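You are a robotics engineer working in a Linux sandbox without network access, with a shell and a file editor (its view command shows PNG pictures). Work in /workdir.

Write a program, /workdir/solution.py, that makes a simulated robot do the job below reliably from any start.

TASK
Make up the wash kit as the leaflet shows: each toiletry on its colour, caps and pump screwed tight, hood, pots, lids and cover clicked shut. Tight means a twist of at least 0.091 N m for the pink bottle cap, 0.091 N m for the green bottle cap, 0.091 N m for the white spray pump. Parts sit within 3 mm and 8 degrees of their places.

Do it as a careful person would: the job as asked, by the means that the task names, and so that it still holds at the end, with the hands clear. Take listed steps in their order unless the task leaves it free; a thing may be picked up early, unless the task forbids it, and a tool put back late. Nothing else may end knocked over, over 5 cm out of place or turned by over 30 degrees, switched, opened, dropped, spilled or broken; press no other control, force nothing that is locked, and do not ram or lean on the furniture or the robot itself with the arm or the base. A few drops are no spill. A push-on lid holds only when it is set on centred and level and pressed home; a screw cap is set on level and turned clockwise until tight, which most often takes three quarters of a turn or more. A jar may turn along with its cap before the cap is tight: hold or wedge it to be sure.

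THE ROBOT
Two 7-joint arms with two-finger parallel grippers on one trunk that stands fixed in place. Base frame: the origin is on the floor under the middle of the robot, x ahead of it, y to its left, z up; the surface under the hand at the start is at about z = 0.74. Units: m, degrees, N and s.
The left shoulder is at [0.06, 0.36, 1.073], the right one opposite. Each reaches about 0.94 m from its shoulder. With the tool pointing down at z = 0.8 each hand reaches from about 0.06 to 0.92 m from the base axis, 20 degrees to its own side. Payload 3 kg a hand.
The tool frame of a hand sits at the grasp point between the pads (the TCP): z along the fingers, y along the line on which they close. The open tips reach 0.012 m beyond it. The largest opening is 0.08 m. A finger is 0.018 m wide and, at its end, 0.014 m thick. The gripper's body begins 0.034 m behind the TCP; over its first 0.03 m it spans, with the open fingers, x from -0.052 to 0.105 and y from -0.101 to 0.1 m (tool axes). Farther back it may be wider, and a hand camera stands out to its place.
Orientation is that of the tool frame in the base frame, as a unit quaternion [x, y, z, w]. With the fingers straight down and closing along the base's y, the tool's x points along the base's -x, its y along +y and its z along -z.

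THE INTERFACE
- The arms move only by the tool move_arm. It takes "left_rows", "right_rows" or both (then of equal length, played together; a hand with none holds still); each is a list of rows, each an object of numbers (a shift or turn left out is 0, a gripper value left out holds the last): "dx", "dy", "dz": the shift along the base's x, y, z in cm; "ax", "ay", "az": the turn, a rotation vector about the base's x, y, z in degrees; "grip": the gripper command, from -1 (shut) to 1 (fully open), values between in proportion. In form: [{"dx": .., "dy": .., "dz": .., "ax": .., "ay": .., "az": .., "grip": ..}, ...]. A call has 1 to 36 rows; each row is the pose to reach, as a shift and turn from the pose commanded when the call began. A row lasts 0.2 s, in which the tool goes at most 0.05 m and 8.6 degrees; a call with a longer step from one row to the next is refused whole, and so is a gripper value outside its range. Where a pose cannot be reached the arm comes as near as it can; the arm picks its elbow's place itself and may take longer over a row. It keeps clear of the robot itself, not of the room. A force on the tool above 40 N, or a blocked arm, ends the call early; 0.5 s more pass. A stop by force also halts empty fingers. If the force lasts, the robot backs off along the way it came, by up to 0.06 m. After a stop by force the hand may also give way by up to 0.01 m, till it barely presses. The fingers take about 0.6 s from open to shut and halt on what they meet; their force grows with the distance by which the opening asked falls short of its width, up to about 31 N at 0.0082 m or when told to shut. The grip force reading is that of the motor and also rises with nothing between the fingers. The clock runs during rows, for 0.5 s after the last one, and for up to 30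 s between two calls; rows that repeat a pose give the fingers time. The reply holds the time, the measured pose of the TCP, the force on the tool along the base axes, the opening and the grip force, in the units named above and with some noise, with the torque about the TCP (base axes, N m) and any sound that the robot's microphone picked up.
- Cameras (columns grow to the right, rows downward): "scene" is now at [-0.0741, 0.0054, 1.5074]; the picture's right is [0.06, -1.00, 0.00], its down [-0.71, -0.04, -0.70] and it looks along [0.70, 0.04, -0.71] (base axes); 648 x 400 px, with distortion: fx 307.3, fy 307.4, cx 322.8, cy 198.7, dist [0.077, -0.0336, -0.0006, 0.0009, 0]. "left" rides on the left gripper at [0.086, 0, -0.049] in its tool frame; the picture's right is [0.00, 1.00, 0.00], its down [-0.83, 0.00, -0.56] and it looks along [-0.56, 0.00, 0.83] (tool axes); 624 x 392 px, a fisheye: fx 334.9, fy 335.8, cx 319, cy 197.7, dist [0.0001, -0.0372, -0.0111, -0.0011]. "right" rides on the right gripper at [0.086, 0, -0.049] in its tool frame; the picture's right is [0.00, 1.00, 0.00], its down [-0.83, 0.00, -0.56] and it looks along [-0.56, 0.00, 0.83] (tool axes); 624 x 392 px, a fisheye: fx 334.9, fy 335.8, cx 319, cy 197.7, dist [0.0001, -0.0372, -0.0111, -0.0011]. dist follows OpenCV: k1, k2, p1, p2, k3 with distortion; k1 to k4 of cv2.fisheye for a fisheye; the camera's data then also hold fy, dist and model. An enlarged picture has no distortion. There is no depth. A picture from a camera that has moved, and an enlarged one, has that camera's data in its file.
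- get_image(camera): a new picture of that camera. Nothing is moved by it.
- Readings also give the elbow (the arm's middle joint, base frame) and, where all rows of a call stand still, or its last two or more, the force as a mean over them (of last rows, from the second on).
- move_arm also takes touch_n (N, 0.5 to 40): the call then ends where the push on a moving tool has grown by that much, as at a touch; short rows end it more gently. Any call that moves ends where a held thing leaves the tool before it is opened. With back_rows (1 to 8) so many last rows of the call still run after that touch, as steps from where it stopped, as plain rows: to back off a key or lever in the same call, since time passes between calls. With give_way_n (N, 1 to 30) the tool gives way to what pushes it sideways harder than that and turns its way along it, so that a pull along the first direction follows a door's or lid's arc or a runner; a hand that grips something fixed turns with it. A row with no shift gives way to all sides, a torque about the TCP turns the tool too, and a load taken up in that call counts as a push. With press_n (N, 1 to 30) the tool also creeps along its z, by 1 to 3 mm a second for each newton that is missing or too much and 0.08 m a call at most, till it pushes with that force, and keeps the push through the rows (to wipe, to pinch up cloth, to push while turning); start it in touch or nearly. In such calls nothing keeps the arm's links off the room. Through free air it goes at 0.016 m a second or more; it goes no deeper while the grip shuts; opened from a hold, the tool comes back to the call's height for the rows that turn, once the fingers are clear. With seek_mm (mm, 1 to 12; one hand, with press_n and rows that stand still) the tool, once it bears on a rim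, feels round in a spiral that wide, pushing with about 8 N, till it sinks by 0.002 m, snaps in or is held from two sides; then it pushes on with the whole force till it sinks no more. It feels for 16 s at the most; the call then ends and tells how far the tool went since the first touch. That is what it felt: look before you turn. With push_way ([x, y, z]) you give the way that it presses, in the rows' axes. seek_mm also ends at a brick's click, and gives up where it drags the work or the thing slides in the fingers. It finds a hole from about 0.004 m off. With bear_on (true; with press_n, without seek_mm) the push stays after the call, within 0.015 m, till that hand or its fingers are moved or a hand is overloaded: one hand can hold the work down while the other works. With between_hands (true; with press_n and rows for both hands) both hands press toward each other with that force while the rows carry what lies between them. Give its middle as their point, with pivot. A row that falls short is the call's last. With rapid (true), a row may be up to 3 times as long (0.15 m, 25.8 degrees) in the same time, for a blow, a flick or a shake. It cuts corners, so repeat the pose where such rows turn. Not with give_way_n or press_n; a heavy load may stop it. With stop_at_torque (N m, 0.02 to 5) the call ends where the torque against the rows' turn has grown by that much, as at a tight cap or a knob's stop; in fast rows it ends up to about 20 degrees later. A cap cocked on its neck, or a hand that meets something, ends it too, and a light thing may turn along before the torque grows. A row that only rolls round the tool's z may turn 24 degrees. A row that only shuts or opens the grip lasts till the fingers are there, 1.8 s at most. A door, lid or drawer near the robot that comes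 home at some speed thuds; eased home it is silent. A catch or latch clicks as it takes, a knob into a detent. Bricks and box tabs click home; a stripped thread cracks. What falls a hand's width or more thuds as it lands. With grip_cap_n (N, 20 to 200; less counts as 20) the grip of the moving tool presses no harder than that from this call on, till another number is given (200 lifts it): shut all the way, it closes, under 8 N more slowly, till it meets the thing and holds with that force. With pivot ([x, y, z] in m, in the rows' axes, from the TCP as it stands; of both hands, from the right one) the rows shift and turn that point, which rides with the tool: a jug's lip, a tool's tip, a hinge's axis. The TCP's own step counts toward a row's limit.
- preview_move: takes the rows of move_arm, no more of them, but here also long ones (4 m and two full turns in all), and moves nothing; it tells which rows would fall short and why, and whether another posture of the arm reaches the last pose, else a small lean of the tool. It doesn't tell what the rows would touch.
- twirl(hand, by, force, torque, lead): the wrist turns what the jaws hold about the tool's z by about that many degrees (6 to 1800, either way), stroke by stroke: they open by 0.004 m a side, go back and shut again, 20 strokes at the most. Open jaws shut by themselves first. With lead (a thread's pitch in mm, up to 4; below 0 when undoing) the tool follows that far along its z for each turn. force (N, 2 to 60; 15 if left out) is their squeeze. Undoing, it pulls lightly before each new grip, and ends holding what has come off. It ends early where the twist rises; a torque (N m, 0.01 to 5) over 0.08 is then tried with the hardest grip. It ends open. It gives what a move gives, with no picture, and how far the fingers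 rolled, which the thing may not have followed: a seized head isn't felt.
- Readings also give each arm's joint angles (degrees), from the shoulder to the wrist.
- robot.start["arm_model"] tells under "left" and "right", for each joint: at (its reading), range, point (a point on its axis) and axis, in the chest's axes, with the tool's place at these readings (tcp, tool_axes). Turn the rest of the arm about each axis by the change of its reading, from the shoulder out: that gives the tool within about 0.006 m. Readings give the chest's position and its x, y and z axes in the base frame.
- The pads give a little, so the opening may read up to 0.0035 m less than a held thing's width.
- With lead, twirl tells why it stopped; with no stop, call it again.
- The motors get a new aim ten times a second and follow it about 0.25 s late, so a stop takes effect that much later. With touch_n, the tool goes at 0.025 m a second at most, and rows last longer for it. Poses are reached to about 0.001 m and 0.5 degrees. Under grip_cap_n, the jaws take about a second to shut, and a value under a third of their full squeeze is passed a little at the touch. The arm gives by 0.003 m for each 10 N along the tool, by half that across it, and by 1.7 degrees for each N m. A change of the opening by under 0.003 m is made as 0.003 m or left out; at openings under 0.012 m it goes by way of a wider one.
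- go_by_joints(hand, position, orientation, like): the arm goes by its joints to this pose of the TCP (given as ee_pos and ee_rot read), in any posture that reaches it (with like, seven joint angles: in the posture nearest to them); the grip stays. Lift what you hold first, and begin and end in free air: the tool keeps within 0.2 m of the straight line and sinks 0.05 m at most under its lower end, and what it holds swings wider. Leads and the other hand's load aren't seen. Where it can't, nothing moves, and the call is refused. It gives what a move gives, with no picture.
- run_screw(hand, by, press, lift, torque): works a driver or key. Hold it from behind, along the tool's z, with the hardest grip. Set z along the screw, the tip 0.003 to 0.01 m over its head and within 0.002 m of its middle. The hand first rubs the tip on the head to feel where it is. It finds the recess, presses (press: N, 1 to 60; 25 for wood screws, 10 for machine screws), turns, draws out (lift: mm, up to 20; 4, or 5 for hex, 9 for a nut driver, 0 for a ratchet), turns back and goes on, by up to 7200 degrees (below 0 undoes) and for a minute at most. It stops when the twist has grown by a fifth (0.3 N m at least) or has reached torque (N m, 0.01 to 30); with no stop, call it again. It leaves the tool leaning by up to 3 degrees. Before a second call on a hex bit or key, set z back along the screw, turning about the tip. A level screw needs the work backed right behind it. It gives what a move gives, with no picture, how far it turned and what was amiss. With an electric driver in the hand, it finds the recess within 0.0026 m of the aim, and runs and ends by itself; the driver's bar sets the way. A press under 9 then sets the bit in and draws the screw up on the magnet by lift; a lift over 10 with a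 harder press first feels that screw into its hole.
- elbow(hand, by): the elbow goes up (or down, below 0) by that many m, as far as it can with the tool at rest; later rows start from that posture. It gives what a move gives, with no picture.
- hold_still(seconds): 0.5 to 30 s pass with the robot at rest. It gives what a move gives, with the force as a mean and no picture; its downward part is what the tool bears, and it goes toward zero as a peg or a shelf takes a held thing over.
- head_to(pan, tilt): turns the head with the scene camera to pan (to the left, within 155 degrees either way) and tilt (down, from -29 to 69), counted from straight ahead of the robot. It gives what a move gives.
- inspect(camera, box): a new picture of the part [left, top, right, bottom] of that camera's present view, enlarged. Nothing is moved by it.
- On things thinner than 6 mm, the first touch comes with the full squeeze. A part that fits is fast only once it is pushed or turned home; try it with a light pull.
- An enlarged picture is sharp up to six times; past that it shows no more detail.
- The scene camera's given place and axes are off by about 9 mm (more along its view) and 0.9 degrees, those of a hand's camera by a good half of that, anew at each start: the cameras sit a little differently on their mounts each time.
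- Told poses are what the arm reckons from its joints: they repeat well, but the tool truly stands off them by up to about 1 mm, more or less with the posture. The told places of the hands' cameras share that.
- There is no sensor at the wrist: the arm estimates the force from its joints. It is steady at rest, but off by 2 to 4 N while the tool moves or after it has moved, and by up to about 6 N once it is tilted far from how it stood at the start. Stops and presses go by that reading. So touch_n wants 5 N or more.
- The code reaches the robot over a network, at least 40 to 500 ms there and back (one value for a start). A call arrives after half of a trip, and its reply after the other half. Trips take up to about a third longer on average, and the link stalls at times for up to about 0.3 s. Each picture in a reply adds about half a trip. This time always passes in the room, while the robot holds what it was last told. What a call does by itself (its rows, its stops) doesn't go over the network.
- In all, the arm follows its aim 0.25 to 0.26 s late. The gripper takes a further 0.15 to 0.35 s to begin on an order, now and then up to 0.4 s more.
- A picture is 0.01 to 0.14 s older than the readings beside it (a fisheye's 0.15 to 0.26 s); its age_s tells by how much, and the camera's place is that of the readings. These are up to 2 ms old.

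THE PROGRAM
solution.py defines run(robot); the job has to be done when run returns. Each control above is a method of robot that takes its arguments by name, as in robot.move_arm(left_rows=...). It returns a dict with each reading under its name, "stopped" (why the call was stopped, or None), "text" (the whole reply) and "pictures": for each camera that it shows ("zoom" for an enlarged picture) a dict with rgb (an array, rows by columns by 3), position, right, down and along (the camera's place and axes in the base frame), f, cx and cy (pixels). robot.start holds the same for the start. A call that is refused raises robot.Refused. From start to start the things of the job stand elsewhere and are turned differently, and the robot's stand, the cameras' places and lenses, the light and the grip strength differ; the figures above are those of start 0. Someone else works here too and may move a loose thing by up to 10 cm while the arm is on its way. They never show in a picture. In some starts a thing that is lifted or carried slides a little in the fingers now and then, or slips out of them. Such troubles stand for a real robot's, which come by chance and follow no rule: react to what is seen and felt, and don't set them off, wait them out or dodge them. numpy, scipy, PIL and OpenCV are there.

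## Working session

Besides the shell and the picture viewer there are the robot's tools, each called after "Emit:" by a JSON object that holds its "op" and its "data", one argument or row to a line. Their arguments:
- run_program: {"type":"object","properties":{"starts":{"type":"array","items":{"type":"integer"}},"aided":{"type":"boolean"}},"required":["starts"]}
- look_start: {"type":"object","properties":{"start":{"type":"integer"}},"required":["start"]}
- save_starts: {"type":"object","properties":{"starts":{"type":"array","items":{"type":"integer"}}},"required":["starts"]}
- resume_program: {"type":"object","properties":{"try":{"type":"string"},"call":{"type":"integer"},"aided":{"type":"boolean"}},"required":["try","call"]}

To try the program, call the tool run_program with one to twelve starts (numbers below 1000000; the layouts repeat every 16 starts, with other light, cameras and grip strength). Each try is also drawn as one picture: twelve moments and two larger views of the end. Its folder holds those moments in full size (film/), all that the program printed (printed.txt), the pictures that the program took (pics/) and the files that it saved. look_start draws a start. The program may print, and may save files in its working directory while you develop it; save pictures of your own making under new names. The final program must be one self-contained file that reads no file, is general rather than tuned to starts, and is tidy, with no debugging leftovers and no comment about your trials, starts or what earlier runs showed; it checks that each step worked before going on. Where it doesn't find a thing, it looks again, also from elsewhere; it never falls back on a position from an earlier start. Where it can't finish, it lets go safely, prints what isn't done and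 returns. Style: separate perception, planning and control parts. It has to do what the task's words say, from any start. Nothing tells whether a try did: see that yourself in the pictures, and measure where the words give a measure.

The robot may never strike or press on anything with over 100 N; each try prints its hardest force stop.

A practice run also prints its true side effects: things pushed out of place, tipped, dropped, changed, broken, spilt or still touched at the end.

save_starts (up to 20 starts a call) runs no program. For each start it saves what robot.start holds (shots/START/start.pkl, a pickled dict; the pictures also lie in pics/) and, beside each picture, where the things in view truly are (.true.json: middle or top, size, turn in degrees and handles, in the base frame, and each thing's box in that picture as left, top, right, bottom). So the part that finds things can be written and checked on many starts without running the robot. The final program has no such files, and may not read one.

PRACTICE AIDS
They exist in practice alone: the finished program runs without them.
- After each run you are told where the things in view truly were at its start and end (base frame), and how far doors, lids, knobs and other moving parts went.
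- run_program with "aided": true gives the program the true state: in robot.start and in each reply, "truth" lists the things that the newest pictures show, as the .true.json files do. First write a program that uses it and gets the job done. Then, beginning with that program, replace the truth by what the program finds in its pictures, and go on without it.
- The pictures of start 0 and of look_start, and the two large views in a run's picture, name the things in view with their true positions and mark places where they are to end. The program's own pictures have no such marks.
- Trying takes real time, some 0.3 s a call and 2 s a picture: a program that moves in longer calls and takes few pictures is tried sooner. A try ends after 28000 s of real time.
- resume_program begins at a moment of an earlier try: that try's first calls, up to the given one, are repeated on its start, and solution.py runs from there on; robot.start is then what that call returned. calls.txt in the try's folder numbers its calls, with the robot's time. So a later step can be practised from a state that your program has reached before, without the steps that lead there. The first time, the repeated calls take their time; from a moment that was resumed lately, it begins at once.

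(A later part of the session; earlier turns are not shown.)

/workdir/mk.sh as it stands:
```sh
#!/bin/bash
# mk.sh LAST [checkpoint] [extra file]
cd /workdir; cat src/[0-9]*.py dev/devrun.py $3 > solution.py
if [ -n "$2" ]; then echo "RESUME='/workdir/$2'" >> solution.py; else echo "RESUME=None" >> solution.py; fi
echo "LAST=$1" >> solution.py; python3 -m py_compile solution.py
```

View /workdir/runs/055_start111/film.png

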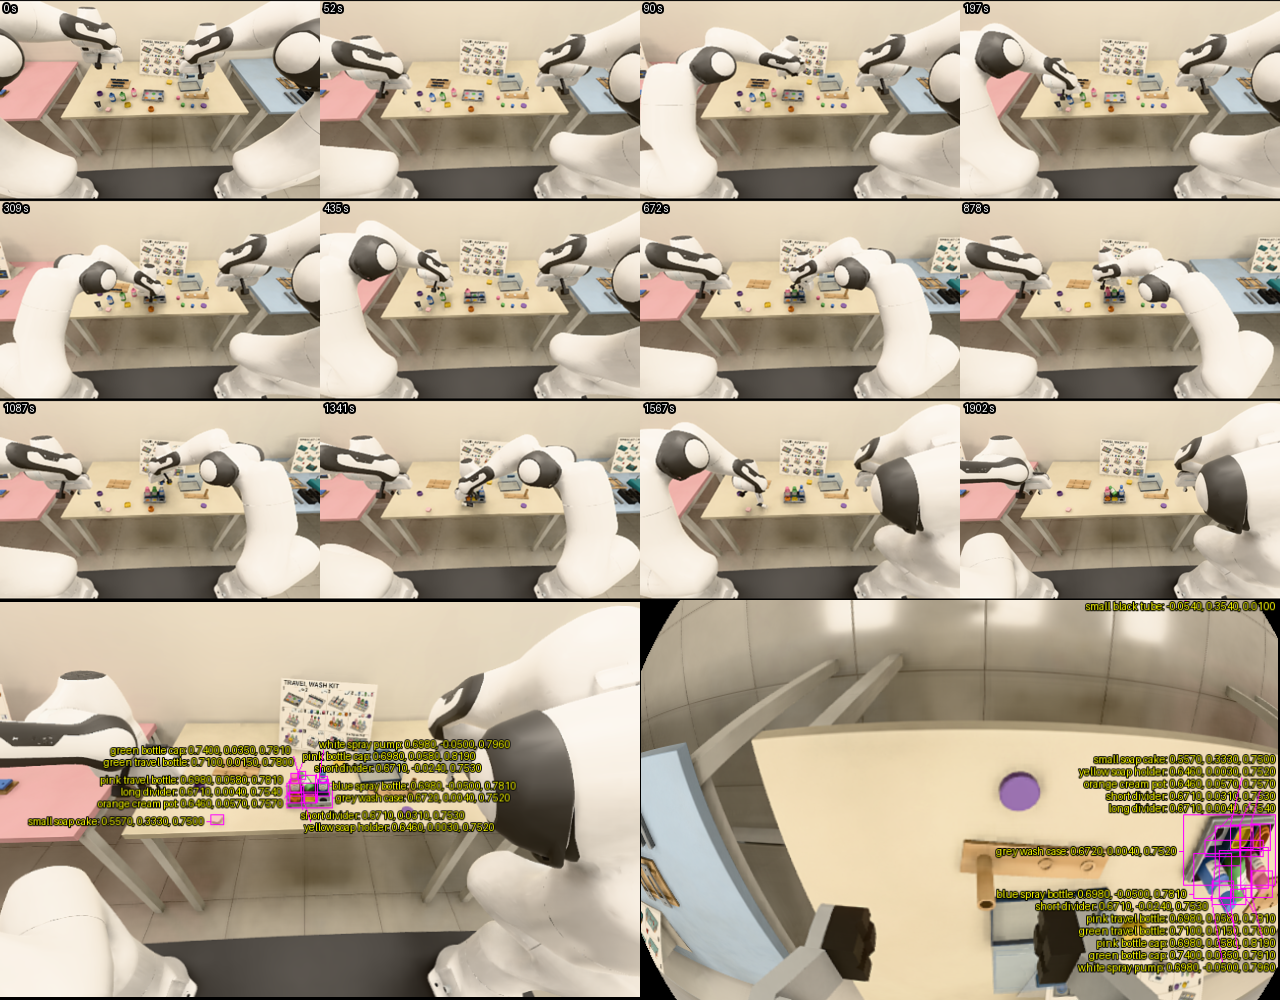

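```bash
cd /workdir; ls runs/055_start111 runs/055_start111/film; ls runs/055_start111/pics | wc -l; sed -n '640,$p' runs/055_start111/calls.txt | awk '{printf "%s:%s:%s ", $1,$2,substr($4,1,1)}' | fold -w 220; grep -v "move_arm$\|inspect$\|preview_move$" runs/055_start102/calls.txt | head
```

```text
runs/055_start111:
calls.txt
film
film.png
pics
printed.txt
solution.py

runs/055_start111/film:
00_0s.png
01_52s.png
02_90s.png
03_197s.png
04_309s.png
05_435s.png
06_672s.png
07_878s.png
08_1087s.png
09_1341s.png
10_1567s.png
11_1902s.png
582
640:1205.8:p 641:1209.0:m 642:1209.2:i 643:1210.7:m 644:1211.9:m 645:1213.2:m 646:1213.3:i 647:1222.6:m 648:1222.7:i 649:1223.0:i 650:1224.7:m 651:1227.5:m 652:1228.6:m 653:1232.7:m 654:1232.8:i 655:1235.3:m 656:1235.4:i
 657:1235.7:p 658:1240.4:m 659:1240.5:i 660:1245.3:m 661:1249.0:m 662:1249.1:i 663:1252.9:m 664:1253.1:i 665:1262.0:m 666:1262.1:i 667:1273.6:m 668:1277.3:m 669:1277.5:i 670:1280.2:m 671:1280.3:i 672:1283.1:m 673:1283.3:
i 674:1294.6:m 675:1298.2:m 676:1298.3:i 677:1300.5:m 678:1300.7:i 679:1302.8:m 680:1303.0:i 681:1305.1:m 682:1305.3:i 683:1314.9:m 684:1315.0:i 685:1318.8:m 686:1319.0:i 687:1327.1:m 688:1327.2:i 689:1338.1:m 690:1338.2
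:i 691:1341.0:m 692:1341.1:i 693:1344.0:m 694:1344.1:i 695:1352.3:m 696:1355.8:m 697:1355.9:i 698:1359.5:m 699:1359.7:i 700:1362.4:m 701:1362.6:i 702:1365.3:m 703:1365.5:i 704:1395.7:p 705:1397.9:m 706:1400.4:m 707:1403.
4:m 708:1404.9:m 709:1408.5:m 710:1408.8:i 711:1412.0:m 712:1412.1:i 713:1415.7:m 714:1415.8:i 715:1418.6:m 716:1418.7:i 717:1421.4:m 718:1421.6:i 719:1425.0:p 720:1430.5:m 721:1431.9:m 722:1433.2:m 723:1434.8:m 724:1434
.9:i 725:1441.0:m 726:1441.1:i 727:1442.8:m 728:1444.1:m 729:1445.3:m 730:1446.6:m 731:1448.2:m 732:1451.6:m 733:1451.8:i 734:1454.5:m 735:1454.6:i 736:1457.4:m 737:1457.5:i 738:1461.5:m 739:1461.6:i 740:1464.8:m 741:146
4.9:i 742:1472.0:m 743:1472.1:i 744:1478.4:m 745:1478.5:i 746:1487.2:m 747:1491.2:m 748:1491.4:i 749:1493.2:m 750:1493.3:i 751:1495.0:m 752:1495.2:i 753:1500.2:m 754:1503.7:m 755:1503.8:i 756:1512.5:m 757:1516.4:m 758:15
16.5:i 759:1518.2:m 760:1518.4:i 761:1520.1:m 762:1520.2:i 763:1525.3:m 764:1529.4:m 765:1529.6:i 766:1538.5:m 767:1542.5:m 768:1542.7:i 769:1544.4:m 770:1544.6:i 771:1546.3:m 772:1546.5:i 773:1551.5:m 774:1554.5:m 775:1
554.7:i 776:1560.8:m 777:1560.9:i 778:1567.3:m 779:1567.5:i 780:1570.2:m 781:1570.4:i 782:1573.1:m 783:1573.3:i 784:1578.5:m 785:1578.6:i 786:1581.4:m 787:1581.5:i 788:1584.3:m 789:1584.4:i 790:1586.7:p 791:1592.9:m 792:
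1594.3:m 793:1595.7:m 794:1597.6:m 795:1597.7:i 796:1603.2:m 797:1603.4:i 798:1605.1:m 799:1606.3:m 800:1608.0:m 801:1613.1:m 802:1613.3:i 803:1616.0:m 804:1616.1:i 805:1618.9:m 806:1619.0:i 807:1622.9:m 808:1623.1:i 809
:1626.2:m 810:1626.3:i 811:1633.1:m 812:1633.3:i 813:1636.0:m 814:1636.1:i 815:1638.9:m 816:1639.0:i 817:1645.3:m 818:1645.4:i 819:1651.8:m 820:1651.9:i 821:1655.3:m 822:1655.4:i 823:1657.6:m 824:1657.7:i 825:1664.5:m 82
6:1664.7:i 827:1670.9:m 828:1671.0:i 829:1673.8:m 830:1673.9:i 831:1676.7:m 832:1676.8:i 833:1684.0:m 834:1684.1:i 835:1692.0:m 836:1696.1:m 837:1696.2:i 838:1698.3:m 839:1698.7:i 840:1701.5:m 841:1701.6:i 842:1710.6:m 8
43:1715.2:g 844:1719.3:m 845:1719.4:i 846:1727.3:m 847:1731.4:m 848:1731.6:i 849:1733.7:m 850:1733.8:i 851:1736.6:m 852:1736.7:i 853:1745.5:m 854:1745.7:i 855:1747.9:m 856:1748.0:i 857:1750.1:m 858:1750.3:i 859:1752.4:m 
860:1752.6:i 861:1762.0:m 862:1762.1:i 863:1765.8:m 864:1766.0:i 865:1773.8:m 866:1774.0:i 867:1776.7:m 868:1776.8:i 869:1779.6:m 870:1779.7:i 871:1788.7:m 872:1788.8:i 873:1790.8:m 874:1790.9:i 875:1793.1:m 876:1793.2:i
 877:1795.4:m 878:1795.5:i 879:1805.3:m 880:1805.5:i 881:1809.2:m 882:1809.3:i 883:1817.2:m 884:1817.3:i 885:1820.1:m 886:1820.2:i 887:1822.9:m 888:1823.1:i 889:1834.7:m 890:1834.9:i 891:1845.0:m 892:1845.2:i 893:1847.9:
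m 894:1848.0:i 895:1850.8:m 896:1850.9:i 897:1858.7:m 898:1858.8:i 899:1870.0:m 900:1870.2:i 901:1872.9:m 902:1873.1:i 903:1875.8:m 904:1876.0:i 905:1884.0:m 906:1884.2:i 907:1886.3:m 908:1886.5:i 909:1888.6:m 910:1888.8
:i 911:1890.9:m 912:1891.1:i 913:1898.1:m 914:1901.7:m 
```

```bash
cd /workdir; cat > dev/sheet.py <<'EOF'
"""sheet.py RUN FROM TO [cols] [size] -> /tmp/sheet.png"""
import sys,glob,os,cv2,numpy as np
run,a,b=sys.argv[1],int(sys.argv[2]),int(sys.argv[3]); cols=int(sys.argv[4]) if len(sys.argv)>4 else 6; size=int(sys.argv[5]) if len(sys.argv)>5 else 310
calls=[int(l.split()[0]) for l in open(run+'/calls.txt') if l.strip().endswith('inspect')]
fs=sorted(glob.glob(run+'/pics/*_zoom.png'),key=lambda f:int(os.path.basename(f).split('_')[0]))
ims=[]
for c,f in zip(calls[len(calls)-len(fs):],fs):
    if a<=c<=b:
        im=cv2.resize(cv2.imread(f),(size,size),interpolation=cv2.INTER_AREA); cv2.putText(im,str(c),(4,22),0,.7,(255,0,255),2); ims.append(im)
while len(ims)%cols: ims.append(0*ims[0])
cv2.imwrite('/tmp/sheet.png',np.vstack([np.hstack(ims[k:k+cols]) for k in range(0,len(ims),cols)]))
EOF
python3 dev/sheet.py runs/055_start111 654 745
```

```text
(no output)
```

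View /tmp/sheet.png

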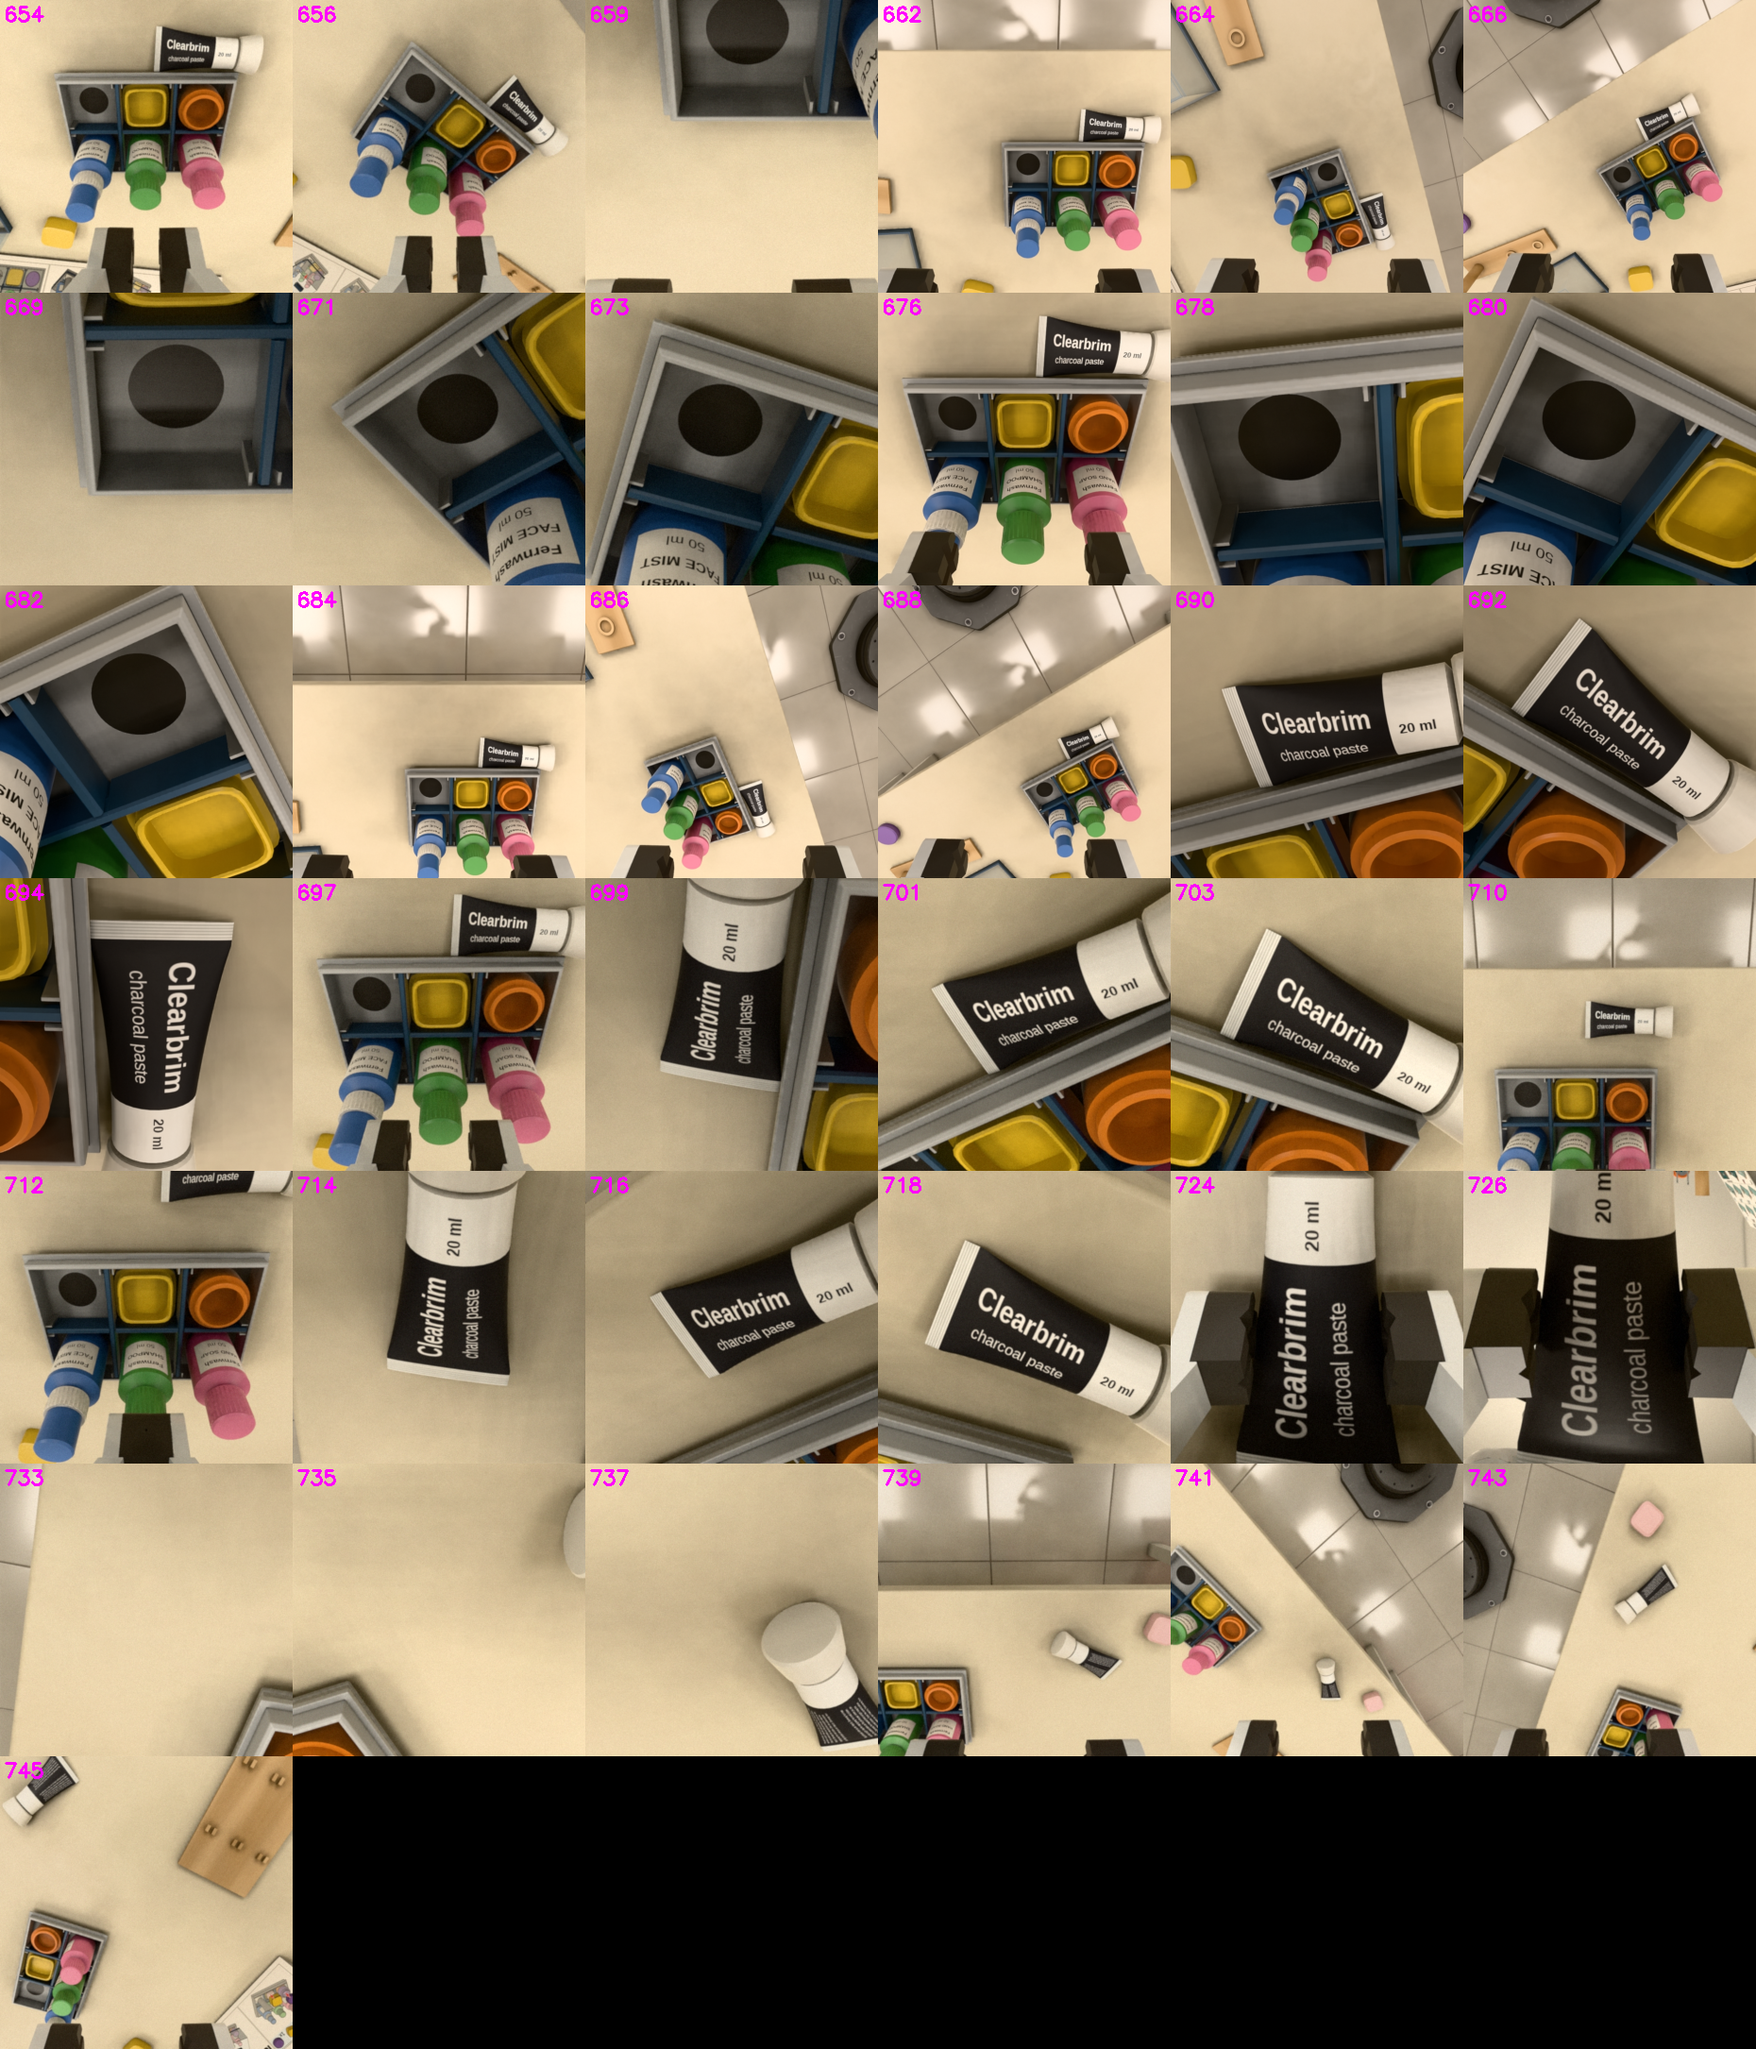

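```bash
cd /workdir; python3 dev/sheet.py runs/055_start111 746 850 7 260
```

```text
(no output)
```

View /tmp/sheet.png

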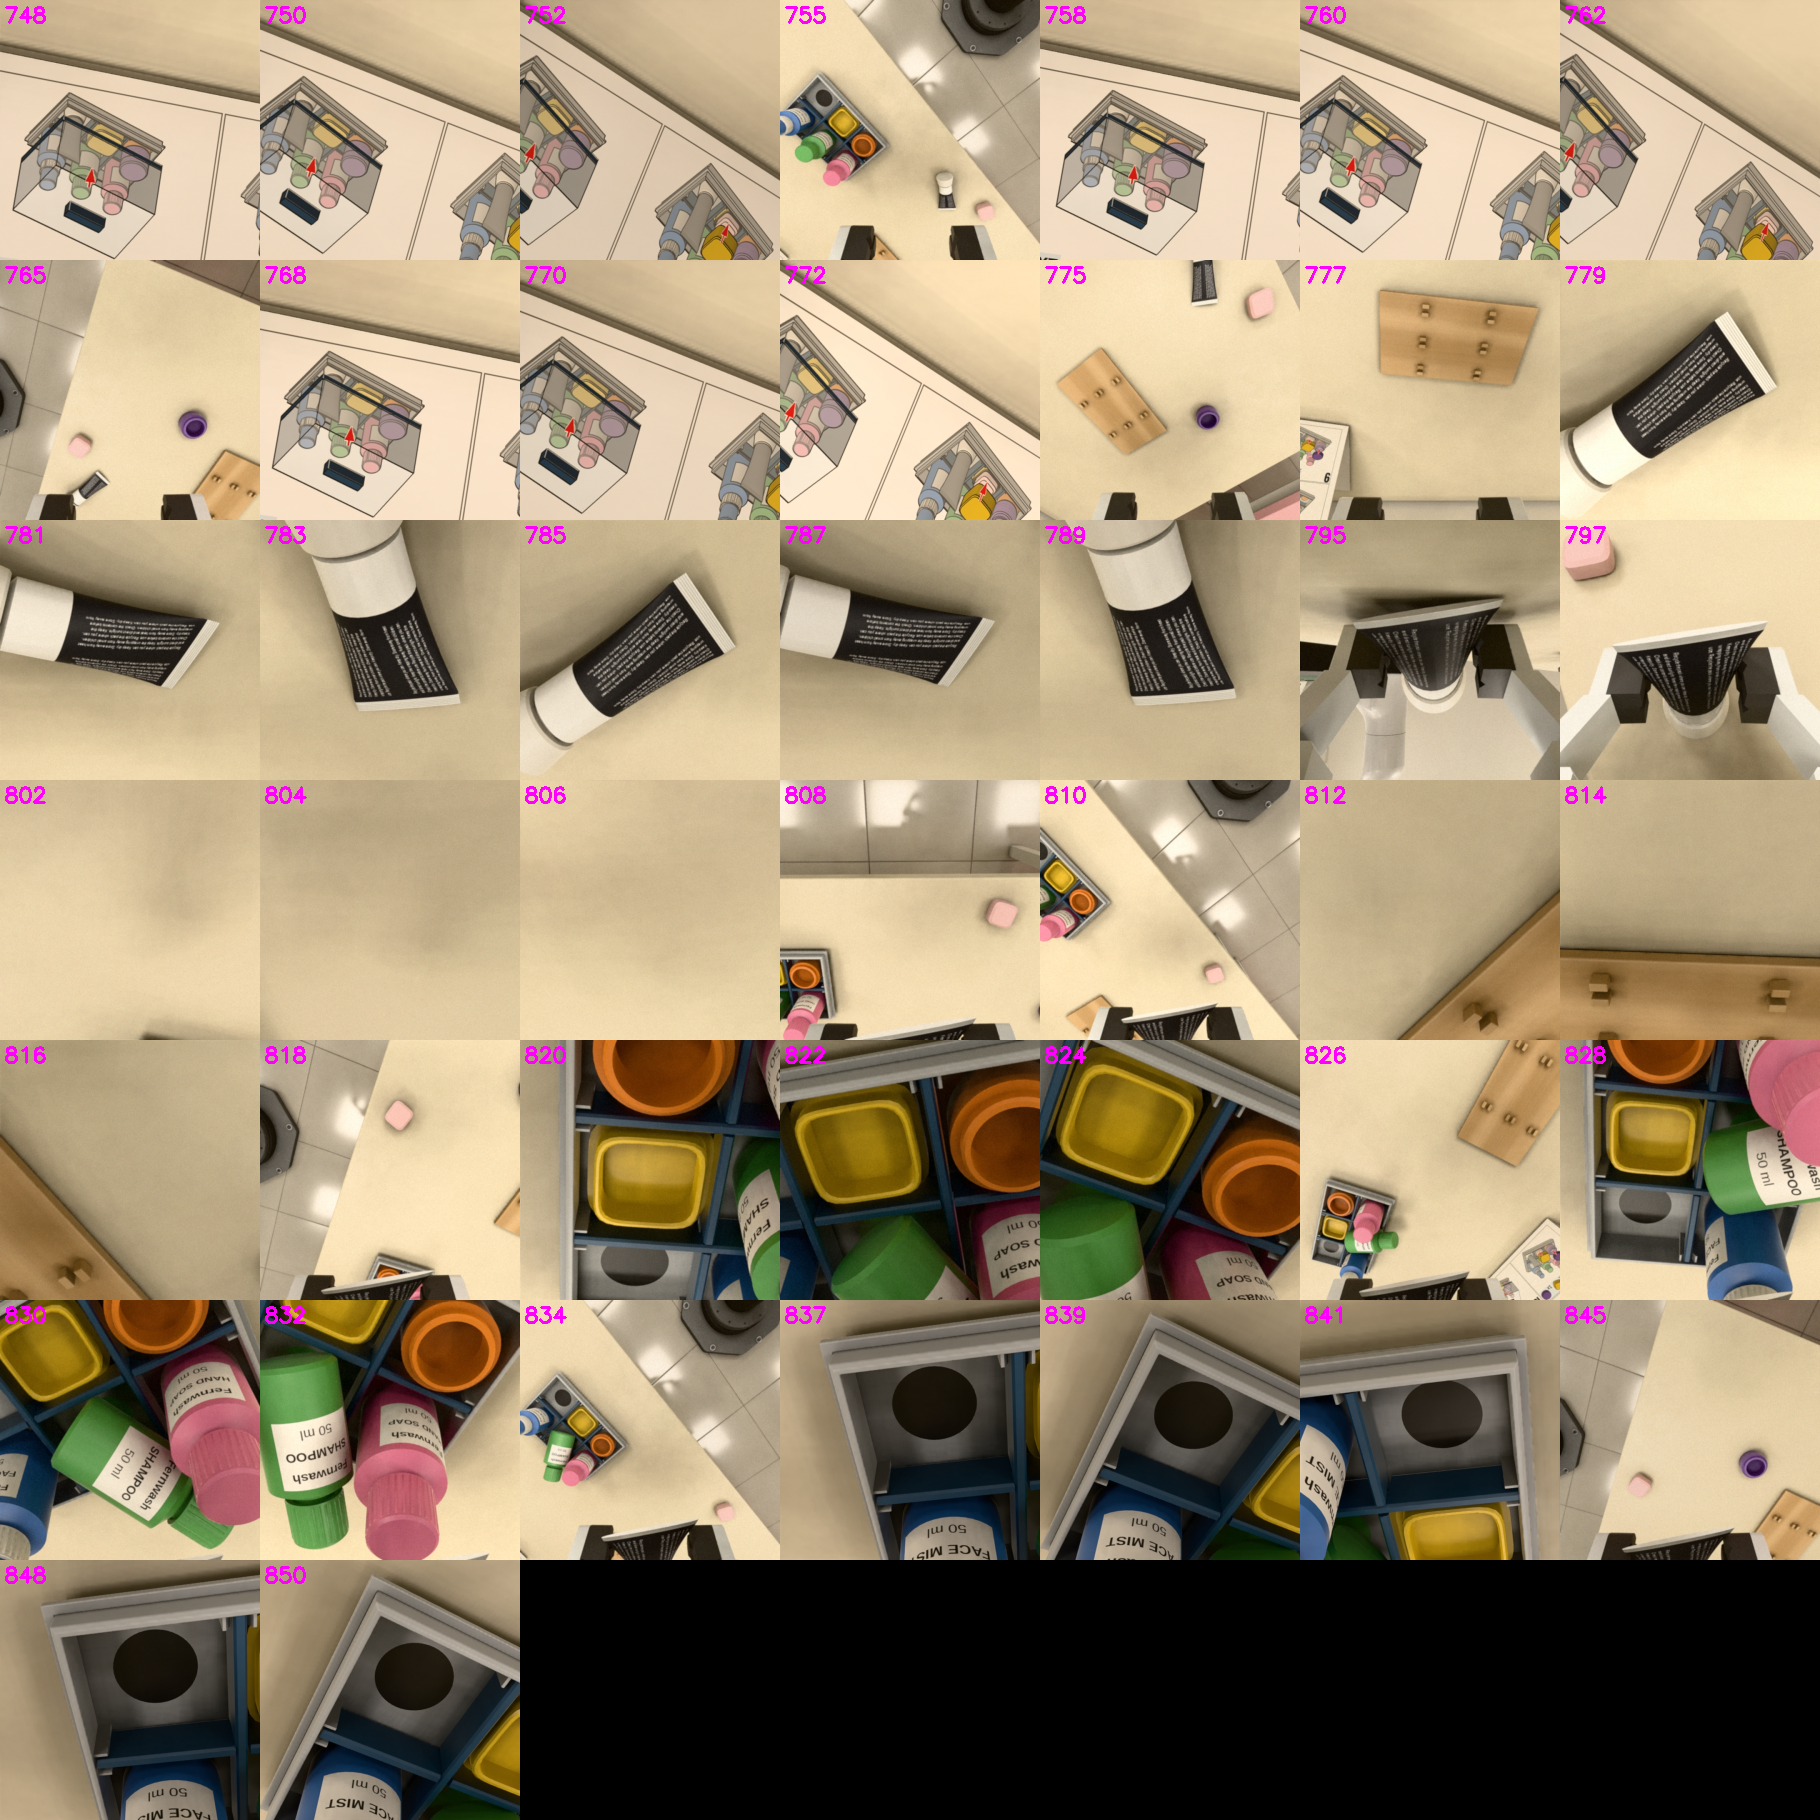

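```bash
cd /workdir; ./mk.sh 99
```

```text
(no output)
```

Emit:
{"op": "run_program", "data": {
  "starts": [102,111,104,110],
  "aided": true
}}

```text
start 102: the program ran to its end; ended at 1586 s after 869 calls; force stops 0; side effects: none; picture: runs/056_start102/film.png
truly, at the start (base frame, m): grey wash case middle [0.756, -0.02, 0.752], turned -72.0 degrees; long divider middle [0.864, 0.257, 0.757], turned -92.0 degrees; short divider middle [0.824, 0.258, 0.757], turned -92.0 degrees; short divider middle [0.784, 0.259, 0.757], turned -92.0 degrees; pink travel bottle middle [0.696, 0.131, 0.777], turned -94.0 degrees; white bottle nozzle middle [0.692, -0.228, 0.756], turned -93.0 degrees; green travel bottle middle [0.69, 0.219, 0.777], turned -82.0 degrees; white bottle nozzle middle [0.688, -0.286, 0.756], turned -93.0 degrees; blue spray bottle middle [0.667, 0.313, 0.777], turned -66.0 degrees; orange cream pot middle [0.563, 0.069, 0.753], turned -84.0 degrees; yellow soap holder middle [0.553, 0.258, 0.748], turned -88.0 degrees; small soap cake middle [0.559, 0.352, 0.75], turned -96.0 degrees; small black tube middle [0.614, 0.399, 0.784], turned -71.0 degrees; pink bottle cap middle [0.559, -0.218, 0.752], turned -129.0 degrees; green bottle cap middle [0.631, -0.158, 0.752], turned -99.0 degrees; white spray pump middle [0.684, -0.364, 0.795], turned -93.0 degrees
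truly, at the end (base frame, m): grey wash case middle [0.674, 0.005, 0.752], turned -90.0 degrees; long divider middle [0.674, 0.005, 0.753], turned -90.0 degrees; short divider middle [0.673, 0.032, 0.753], turned 0.0 degrees; short divider middle [0.673, -0.022, 0.753], turned 0.0 degrees; pink travel bottle middle [0.702, 0.059, 0.781], turned -91.0 degrees; white bottle nozzle middle [0.702, 0.059, 0.819], turned -91.0 degrees; green travel bottle middle [0.701, 0.006, 0.781], turned -90.0 degrees; white bottle nozzle middle [0.701, 0.006, 0.819], turned -99.0 degrees; blue spray bottle middle [0.7, -0.049, 0.781], turned -90.0 degrees; orange cream pot middle [0.647, 0.059, 0.757], turned -84.0 degrees; yellow soap holder middle [0.646, 0.005, 0.752], turned -90.0 degrees; small soap cake middle [0.646, 0.003, 0.758], turned 1.0 degrees; small black tube middle [0.647, -0.05, 0.788], turned -90.0 degrees; pink bottle cap middle [0.702, 0.059, 0.819], turned -145.0 degrees; green bottle cap middle [0.701, 0.006, 0.819], turned -101.0 degrees; white spray pump middle [0.7, -0.049, 0.796], turned -91.0 degrees
amiss [] left []

start 111: the program ran to its end; ended at 1208 s after 535 calls; force stops 0; side effects: none; picture: runs/056_start111/film.png
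truly, at the start (base frame, m): grey wash case middle [0.692, 0.013, 0.752], turned -96.0 degrees; long divider middle [0.891, 0.308, 0.757], turned -96.0 degrees; short divider middle [0.852, 0.312, 0.757], turned -96.0 degrees; short divider middle [0.812, 0.316, 0.757], turned -96.0 degrees; pink travel bottle middle [0.707, 0.165, 0.777], turned -67.0 degrees; white bottle nozzle middle [0.688, -0.259, 0.756], turned -96.0 degrees; green travel bottle middle [0.665, 0.245, 0.777], turned -93.0 degrees; white bottle nozzle middle [0.682, -0.317, 0.756], turned -96.0 degrees; blue spray bottle middle [0.657, 0.321, 0.777], turned -82.0 degrees; orange cream pot middle [0.551, 0.03, 0.753], turned -96.0 degrees; yellow soap holder middle [0.603, 0.206, 0.748], turned -83.0 degrees; small soap cake middle [0.557, 0.333, 0.75], turned -108.0 degrees; small black tube middle [0.568, 0.393, 0.784], turned -76.0 degrees; pink bottle cap middle [0.659, -0.181, 0.752], turned -103.0 degrees; green bottle cap middle [0.584, -0.205, 0.752], turned -106.0 degrees; white spray pump middle [0.674, -0.394, 0.795], turned -96.0 degrees
truly, at the end (base frame, m): grey wash case middle [0.692, 0.01, 0.752], turned -97.0 degrees; long divider middle [0.692, 0.01, 0.753], turned -96.0 degrees; short divider middle [0.694, 0.037, 0.753], turned -7.0 degrees; short divider middle [0.688, -0.017, 0.753], turned -7.0 degrees; pink travel bottle middle [0.723, 0.061, 0.781], turned -96.0 degrees; white bottle nozzle middle [0.688, -0.259, 0.756], turned -96.0 degrees; green travel bottle middle [0.718, 0.008, 0.781], turned -98.0 degrees; white bottle nozzle middle [0.682, -0.317, 0.756], turned -96.0 degrees; blue spray bottle middle [0.711, -0.046, 0.781], turned -97.0 degrees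; orange cream pot middle [0.551, 0.03, 0.753], turned -96.0 degrees; yellow soap holder middle [0.603, 0.206, 0.748], turned -83.0 degrees; small soap cake middle [0.557, 0.333, 0.75], turned -108.0 degrees; small black tube middle [0.568, 0.393, 0.784], turned -76.0 degrees; pink bottle cap middle [0.659, -0.181, 0.752], turned -103.0 degrees; green bottle cap middle [0.584, -0.205, 0.752], turned -106.0 degrees; white spray pump middle [0.674, -0.394, 0.795], turned -96.0 degrees
FAILED step 5 [('first nozzle', 'second nozzle', 'pump')] <run_path>.Trouble: there is no place to look from
amiss [] left ['first nozzle', 'second nozzle', 'pump', 'pink cap', 'green cap', 'hood', 'soap holder', 'orange pot', 'tube', 'soap', 'purple pot', 'soap lid', 'pot lid', 'cover']

start 104: the program ran to its end; ended at 1815 s after 920 calls; force stops 0; side effects: none; picture: runs/056_start104/film.png
truly, at the start (base frame, m): grey wash case middle [0.698, 0.003, 0.752], turned -103.0 degrees; long divider middle [0.902, 0.158, 0.757], turned -89.0 degrees; short divider middle [0.862, 0.157, 0.757], turned -89.0 degrees; short divider middle [0.822, 0.157, 0.757], turned -89.0 degrees; pink travel bottle middle [0.576, 0.06, 0.777], turned -56.0 degrees; white bottle nozzle middle [0.677, -0.235, 0.756], turned -93.0 degrees; green travel bottle middle [0.743, 0.202, 0.777], turned -92.0 degrees; white bottle nozzle middle [0.675, -0.293, 0.756], turned -93.0 degrees; blue spray bottle middle [0.689, 0.329, 0.777], turned -103.0 degrees; orange cream pot middle [0.622, 0.168, 0.753], turned -86.0 degrees; yellow soap holder middle [0.592, 0.262, 0.748], turned -54.0 degrees; small soap cake middle [0.696, 0.27, 0.75], turned -100.0 degrees; small black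 tube middle [0.569, 0.416, 0.784], turned -97.0 degrees; pink bottle cap middle [0.651, -0.135, 0.752], turned -73.0 degrees; green bottle cap middle [0.564, -0.044, 0.752], turned -59.0 degrees; white spray pump middle [0.671, -0.37, 0.795], turned -93.0 degrees
truly, at the end (base frame, m): grey wash case middle [0.654, 0.0, 0.752], turned -84.0 degrees; long divider middle [0.654, 0.0, 0.753], turned -84.0 degrees; short divider middle [0.65, 0.027, 0.753], turned 7.0 degrees; short divider middle [0.656, -0.027, 0.753], turned 6.0 degrees; pink travel bottle middle [0.675, 0.057, 0.781], turned -84.0 degrees; white bottle nozzle middle [0.675, 0.057, 0.819], turned -93.0 degrees; green travel bottle middle [0.681, 0.003, 0.781], turned -83.0 degrees; white bottle nozzle middle [0.681, 0.003, 0.819], turned -33.0 degrees; blue spray bottle middle [0.686, -0.05, 0.781], turned -82.0 degrees; orange cream pot middle [0.62, 0.05, 0.757], turned -96.0 degrees; yellow soap holder middle [0.626, -0.002, 0.752], turned -83.0 degrees; small soap cake middle [0.626, -0.002, 0.758], turned -163.0 degrees; small black tube middle [0.633, -0.057, 0.788], turned -83.0 degrees; pink bottle cap middle [0.675, 0.057, 0.819], turned -70.0 degrees; green bottle cap middle [0.681, 0.003, 0.819], turned -53.0 degrees; white spray pump middle [0.686, -0.05, 0.796], turned -98.0 degrees
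amiss [] left []

start 110: the program ran to its end; ended at 1859 s after 879 calls; force stops 0; side effects: none; picture: runs/056_start110/film.png
truly, at the start (base frame, m): grey wash case middle [0.765, 0.016, 0.752], turned -88.0 degrees; long divider middle [0.882, 0.326, 0.757], turned -71.0 degrees; short divider middle [0.845, 0.313, 0.757], turned -71.0 degrees; short divider middle [0.807, 0.3, 0.757], turned -71.0 degrees; pink travel bottle middle [0.732, 0.158, 0.777], turned -57.0 degrees; white bottle nozzle middle [0.696, -0.14, 0.756], turned -98.0 degrees; green travel bottle middle [0.678, 0.225, 0.777], turned -96.0 degrees; white bottle nozzle middle [0.689, -0.197, 0.756], turned -98.0 degrees; blue spray bottle middle [0.715, 0.29, 0.777], turned -76.0 degrees; orange cream pot middle [0.65, 0.072, 0.753], turned -91.0 degrees; yellow soap holder middle [0.596, 0.164, 0.748], turned -93.0 degrees; small soap cake middle [0.634, 0.323, 0.75], turned -90.0 degrees; small black tube middle [0.64, 0.428, 0.784], turned -86.0 degrees; pink bottle cap middle [0.612, -0.229, 0.752], turned -127.0 degrees; green bottle cap middle [0.595, -0.168, 0.752], turned -100.0 degrees; white spray pump middle [0.678, -0.275, 0.795], turned -98.0 degrees
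truly, at the end (base frame, m): grey wash case middle [0.675, -0.001, 0.752], turned -91.0 degrees; long divider middle [0.675, -0.001, 0.753], turned -91.0 degrees; short divider middle [0.675, 0.026, 0.753], turned 0.0 degrees; short divider middle [0.674, -0.028, 0.753], turned -1.0 degrees; pink travel bottle middle [0.702, 0.053, 0.781], turned -92.0 degrees; white bottle nozzle middle [0.702, 0.053, 0.819], turned -104.0 degrees; green travel bottle middle [0.702, -0.001, 0.781], turned -93.0 degrees; white bottle nozzle middle [0.702, -0.002, 0.819], turned -17.0 degrees; blue spray bottle middle [0.701, -0.056, 0.781], turned -88.0 degrees; orange cream pot middle [0.649, 0.054, 0.757], turned -109.0 degrees; yellow soap holder middle [0.647, 0.0, 0.752], turned -91.0 degrees; small soap cake middle [0.646, 0.0, 0.758], turned -178.0 degrees; small black tube middle [0.647, -0.055, 0.788], turned -91.0 degrees; pink bottle cap middle [0.702, 0.053, 0.819], turned -117.0 degrees; green bottle cap middle [0.702, -0.001, 0.819], turned -101.0 degrees; white spray pump middle [0.701, -0.056, 0.797], turned -103.0 degrees
amiss [] left []
```

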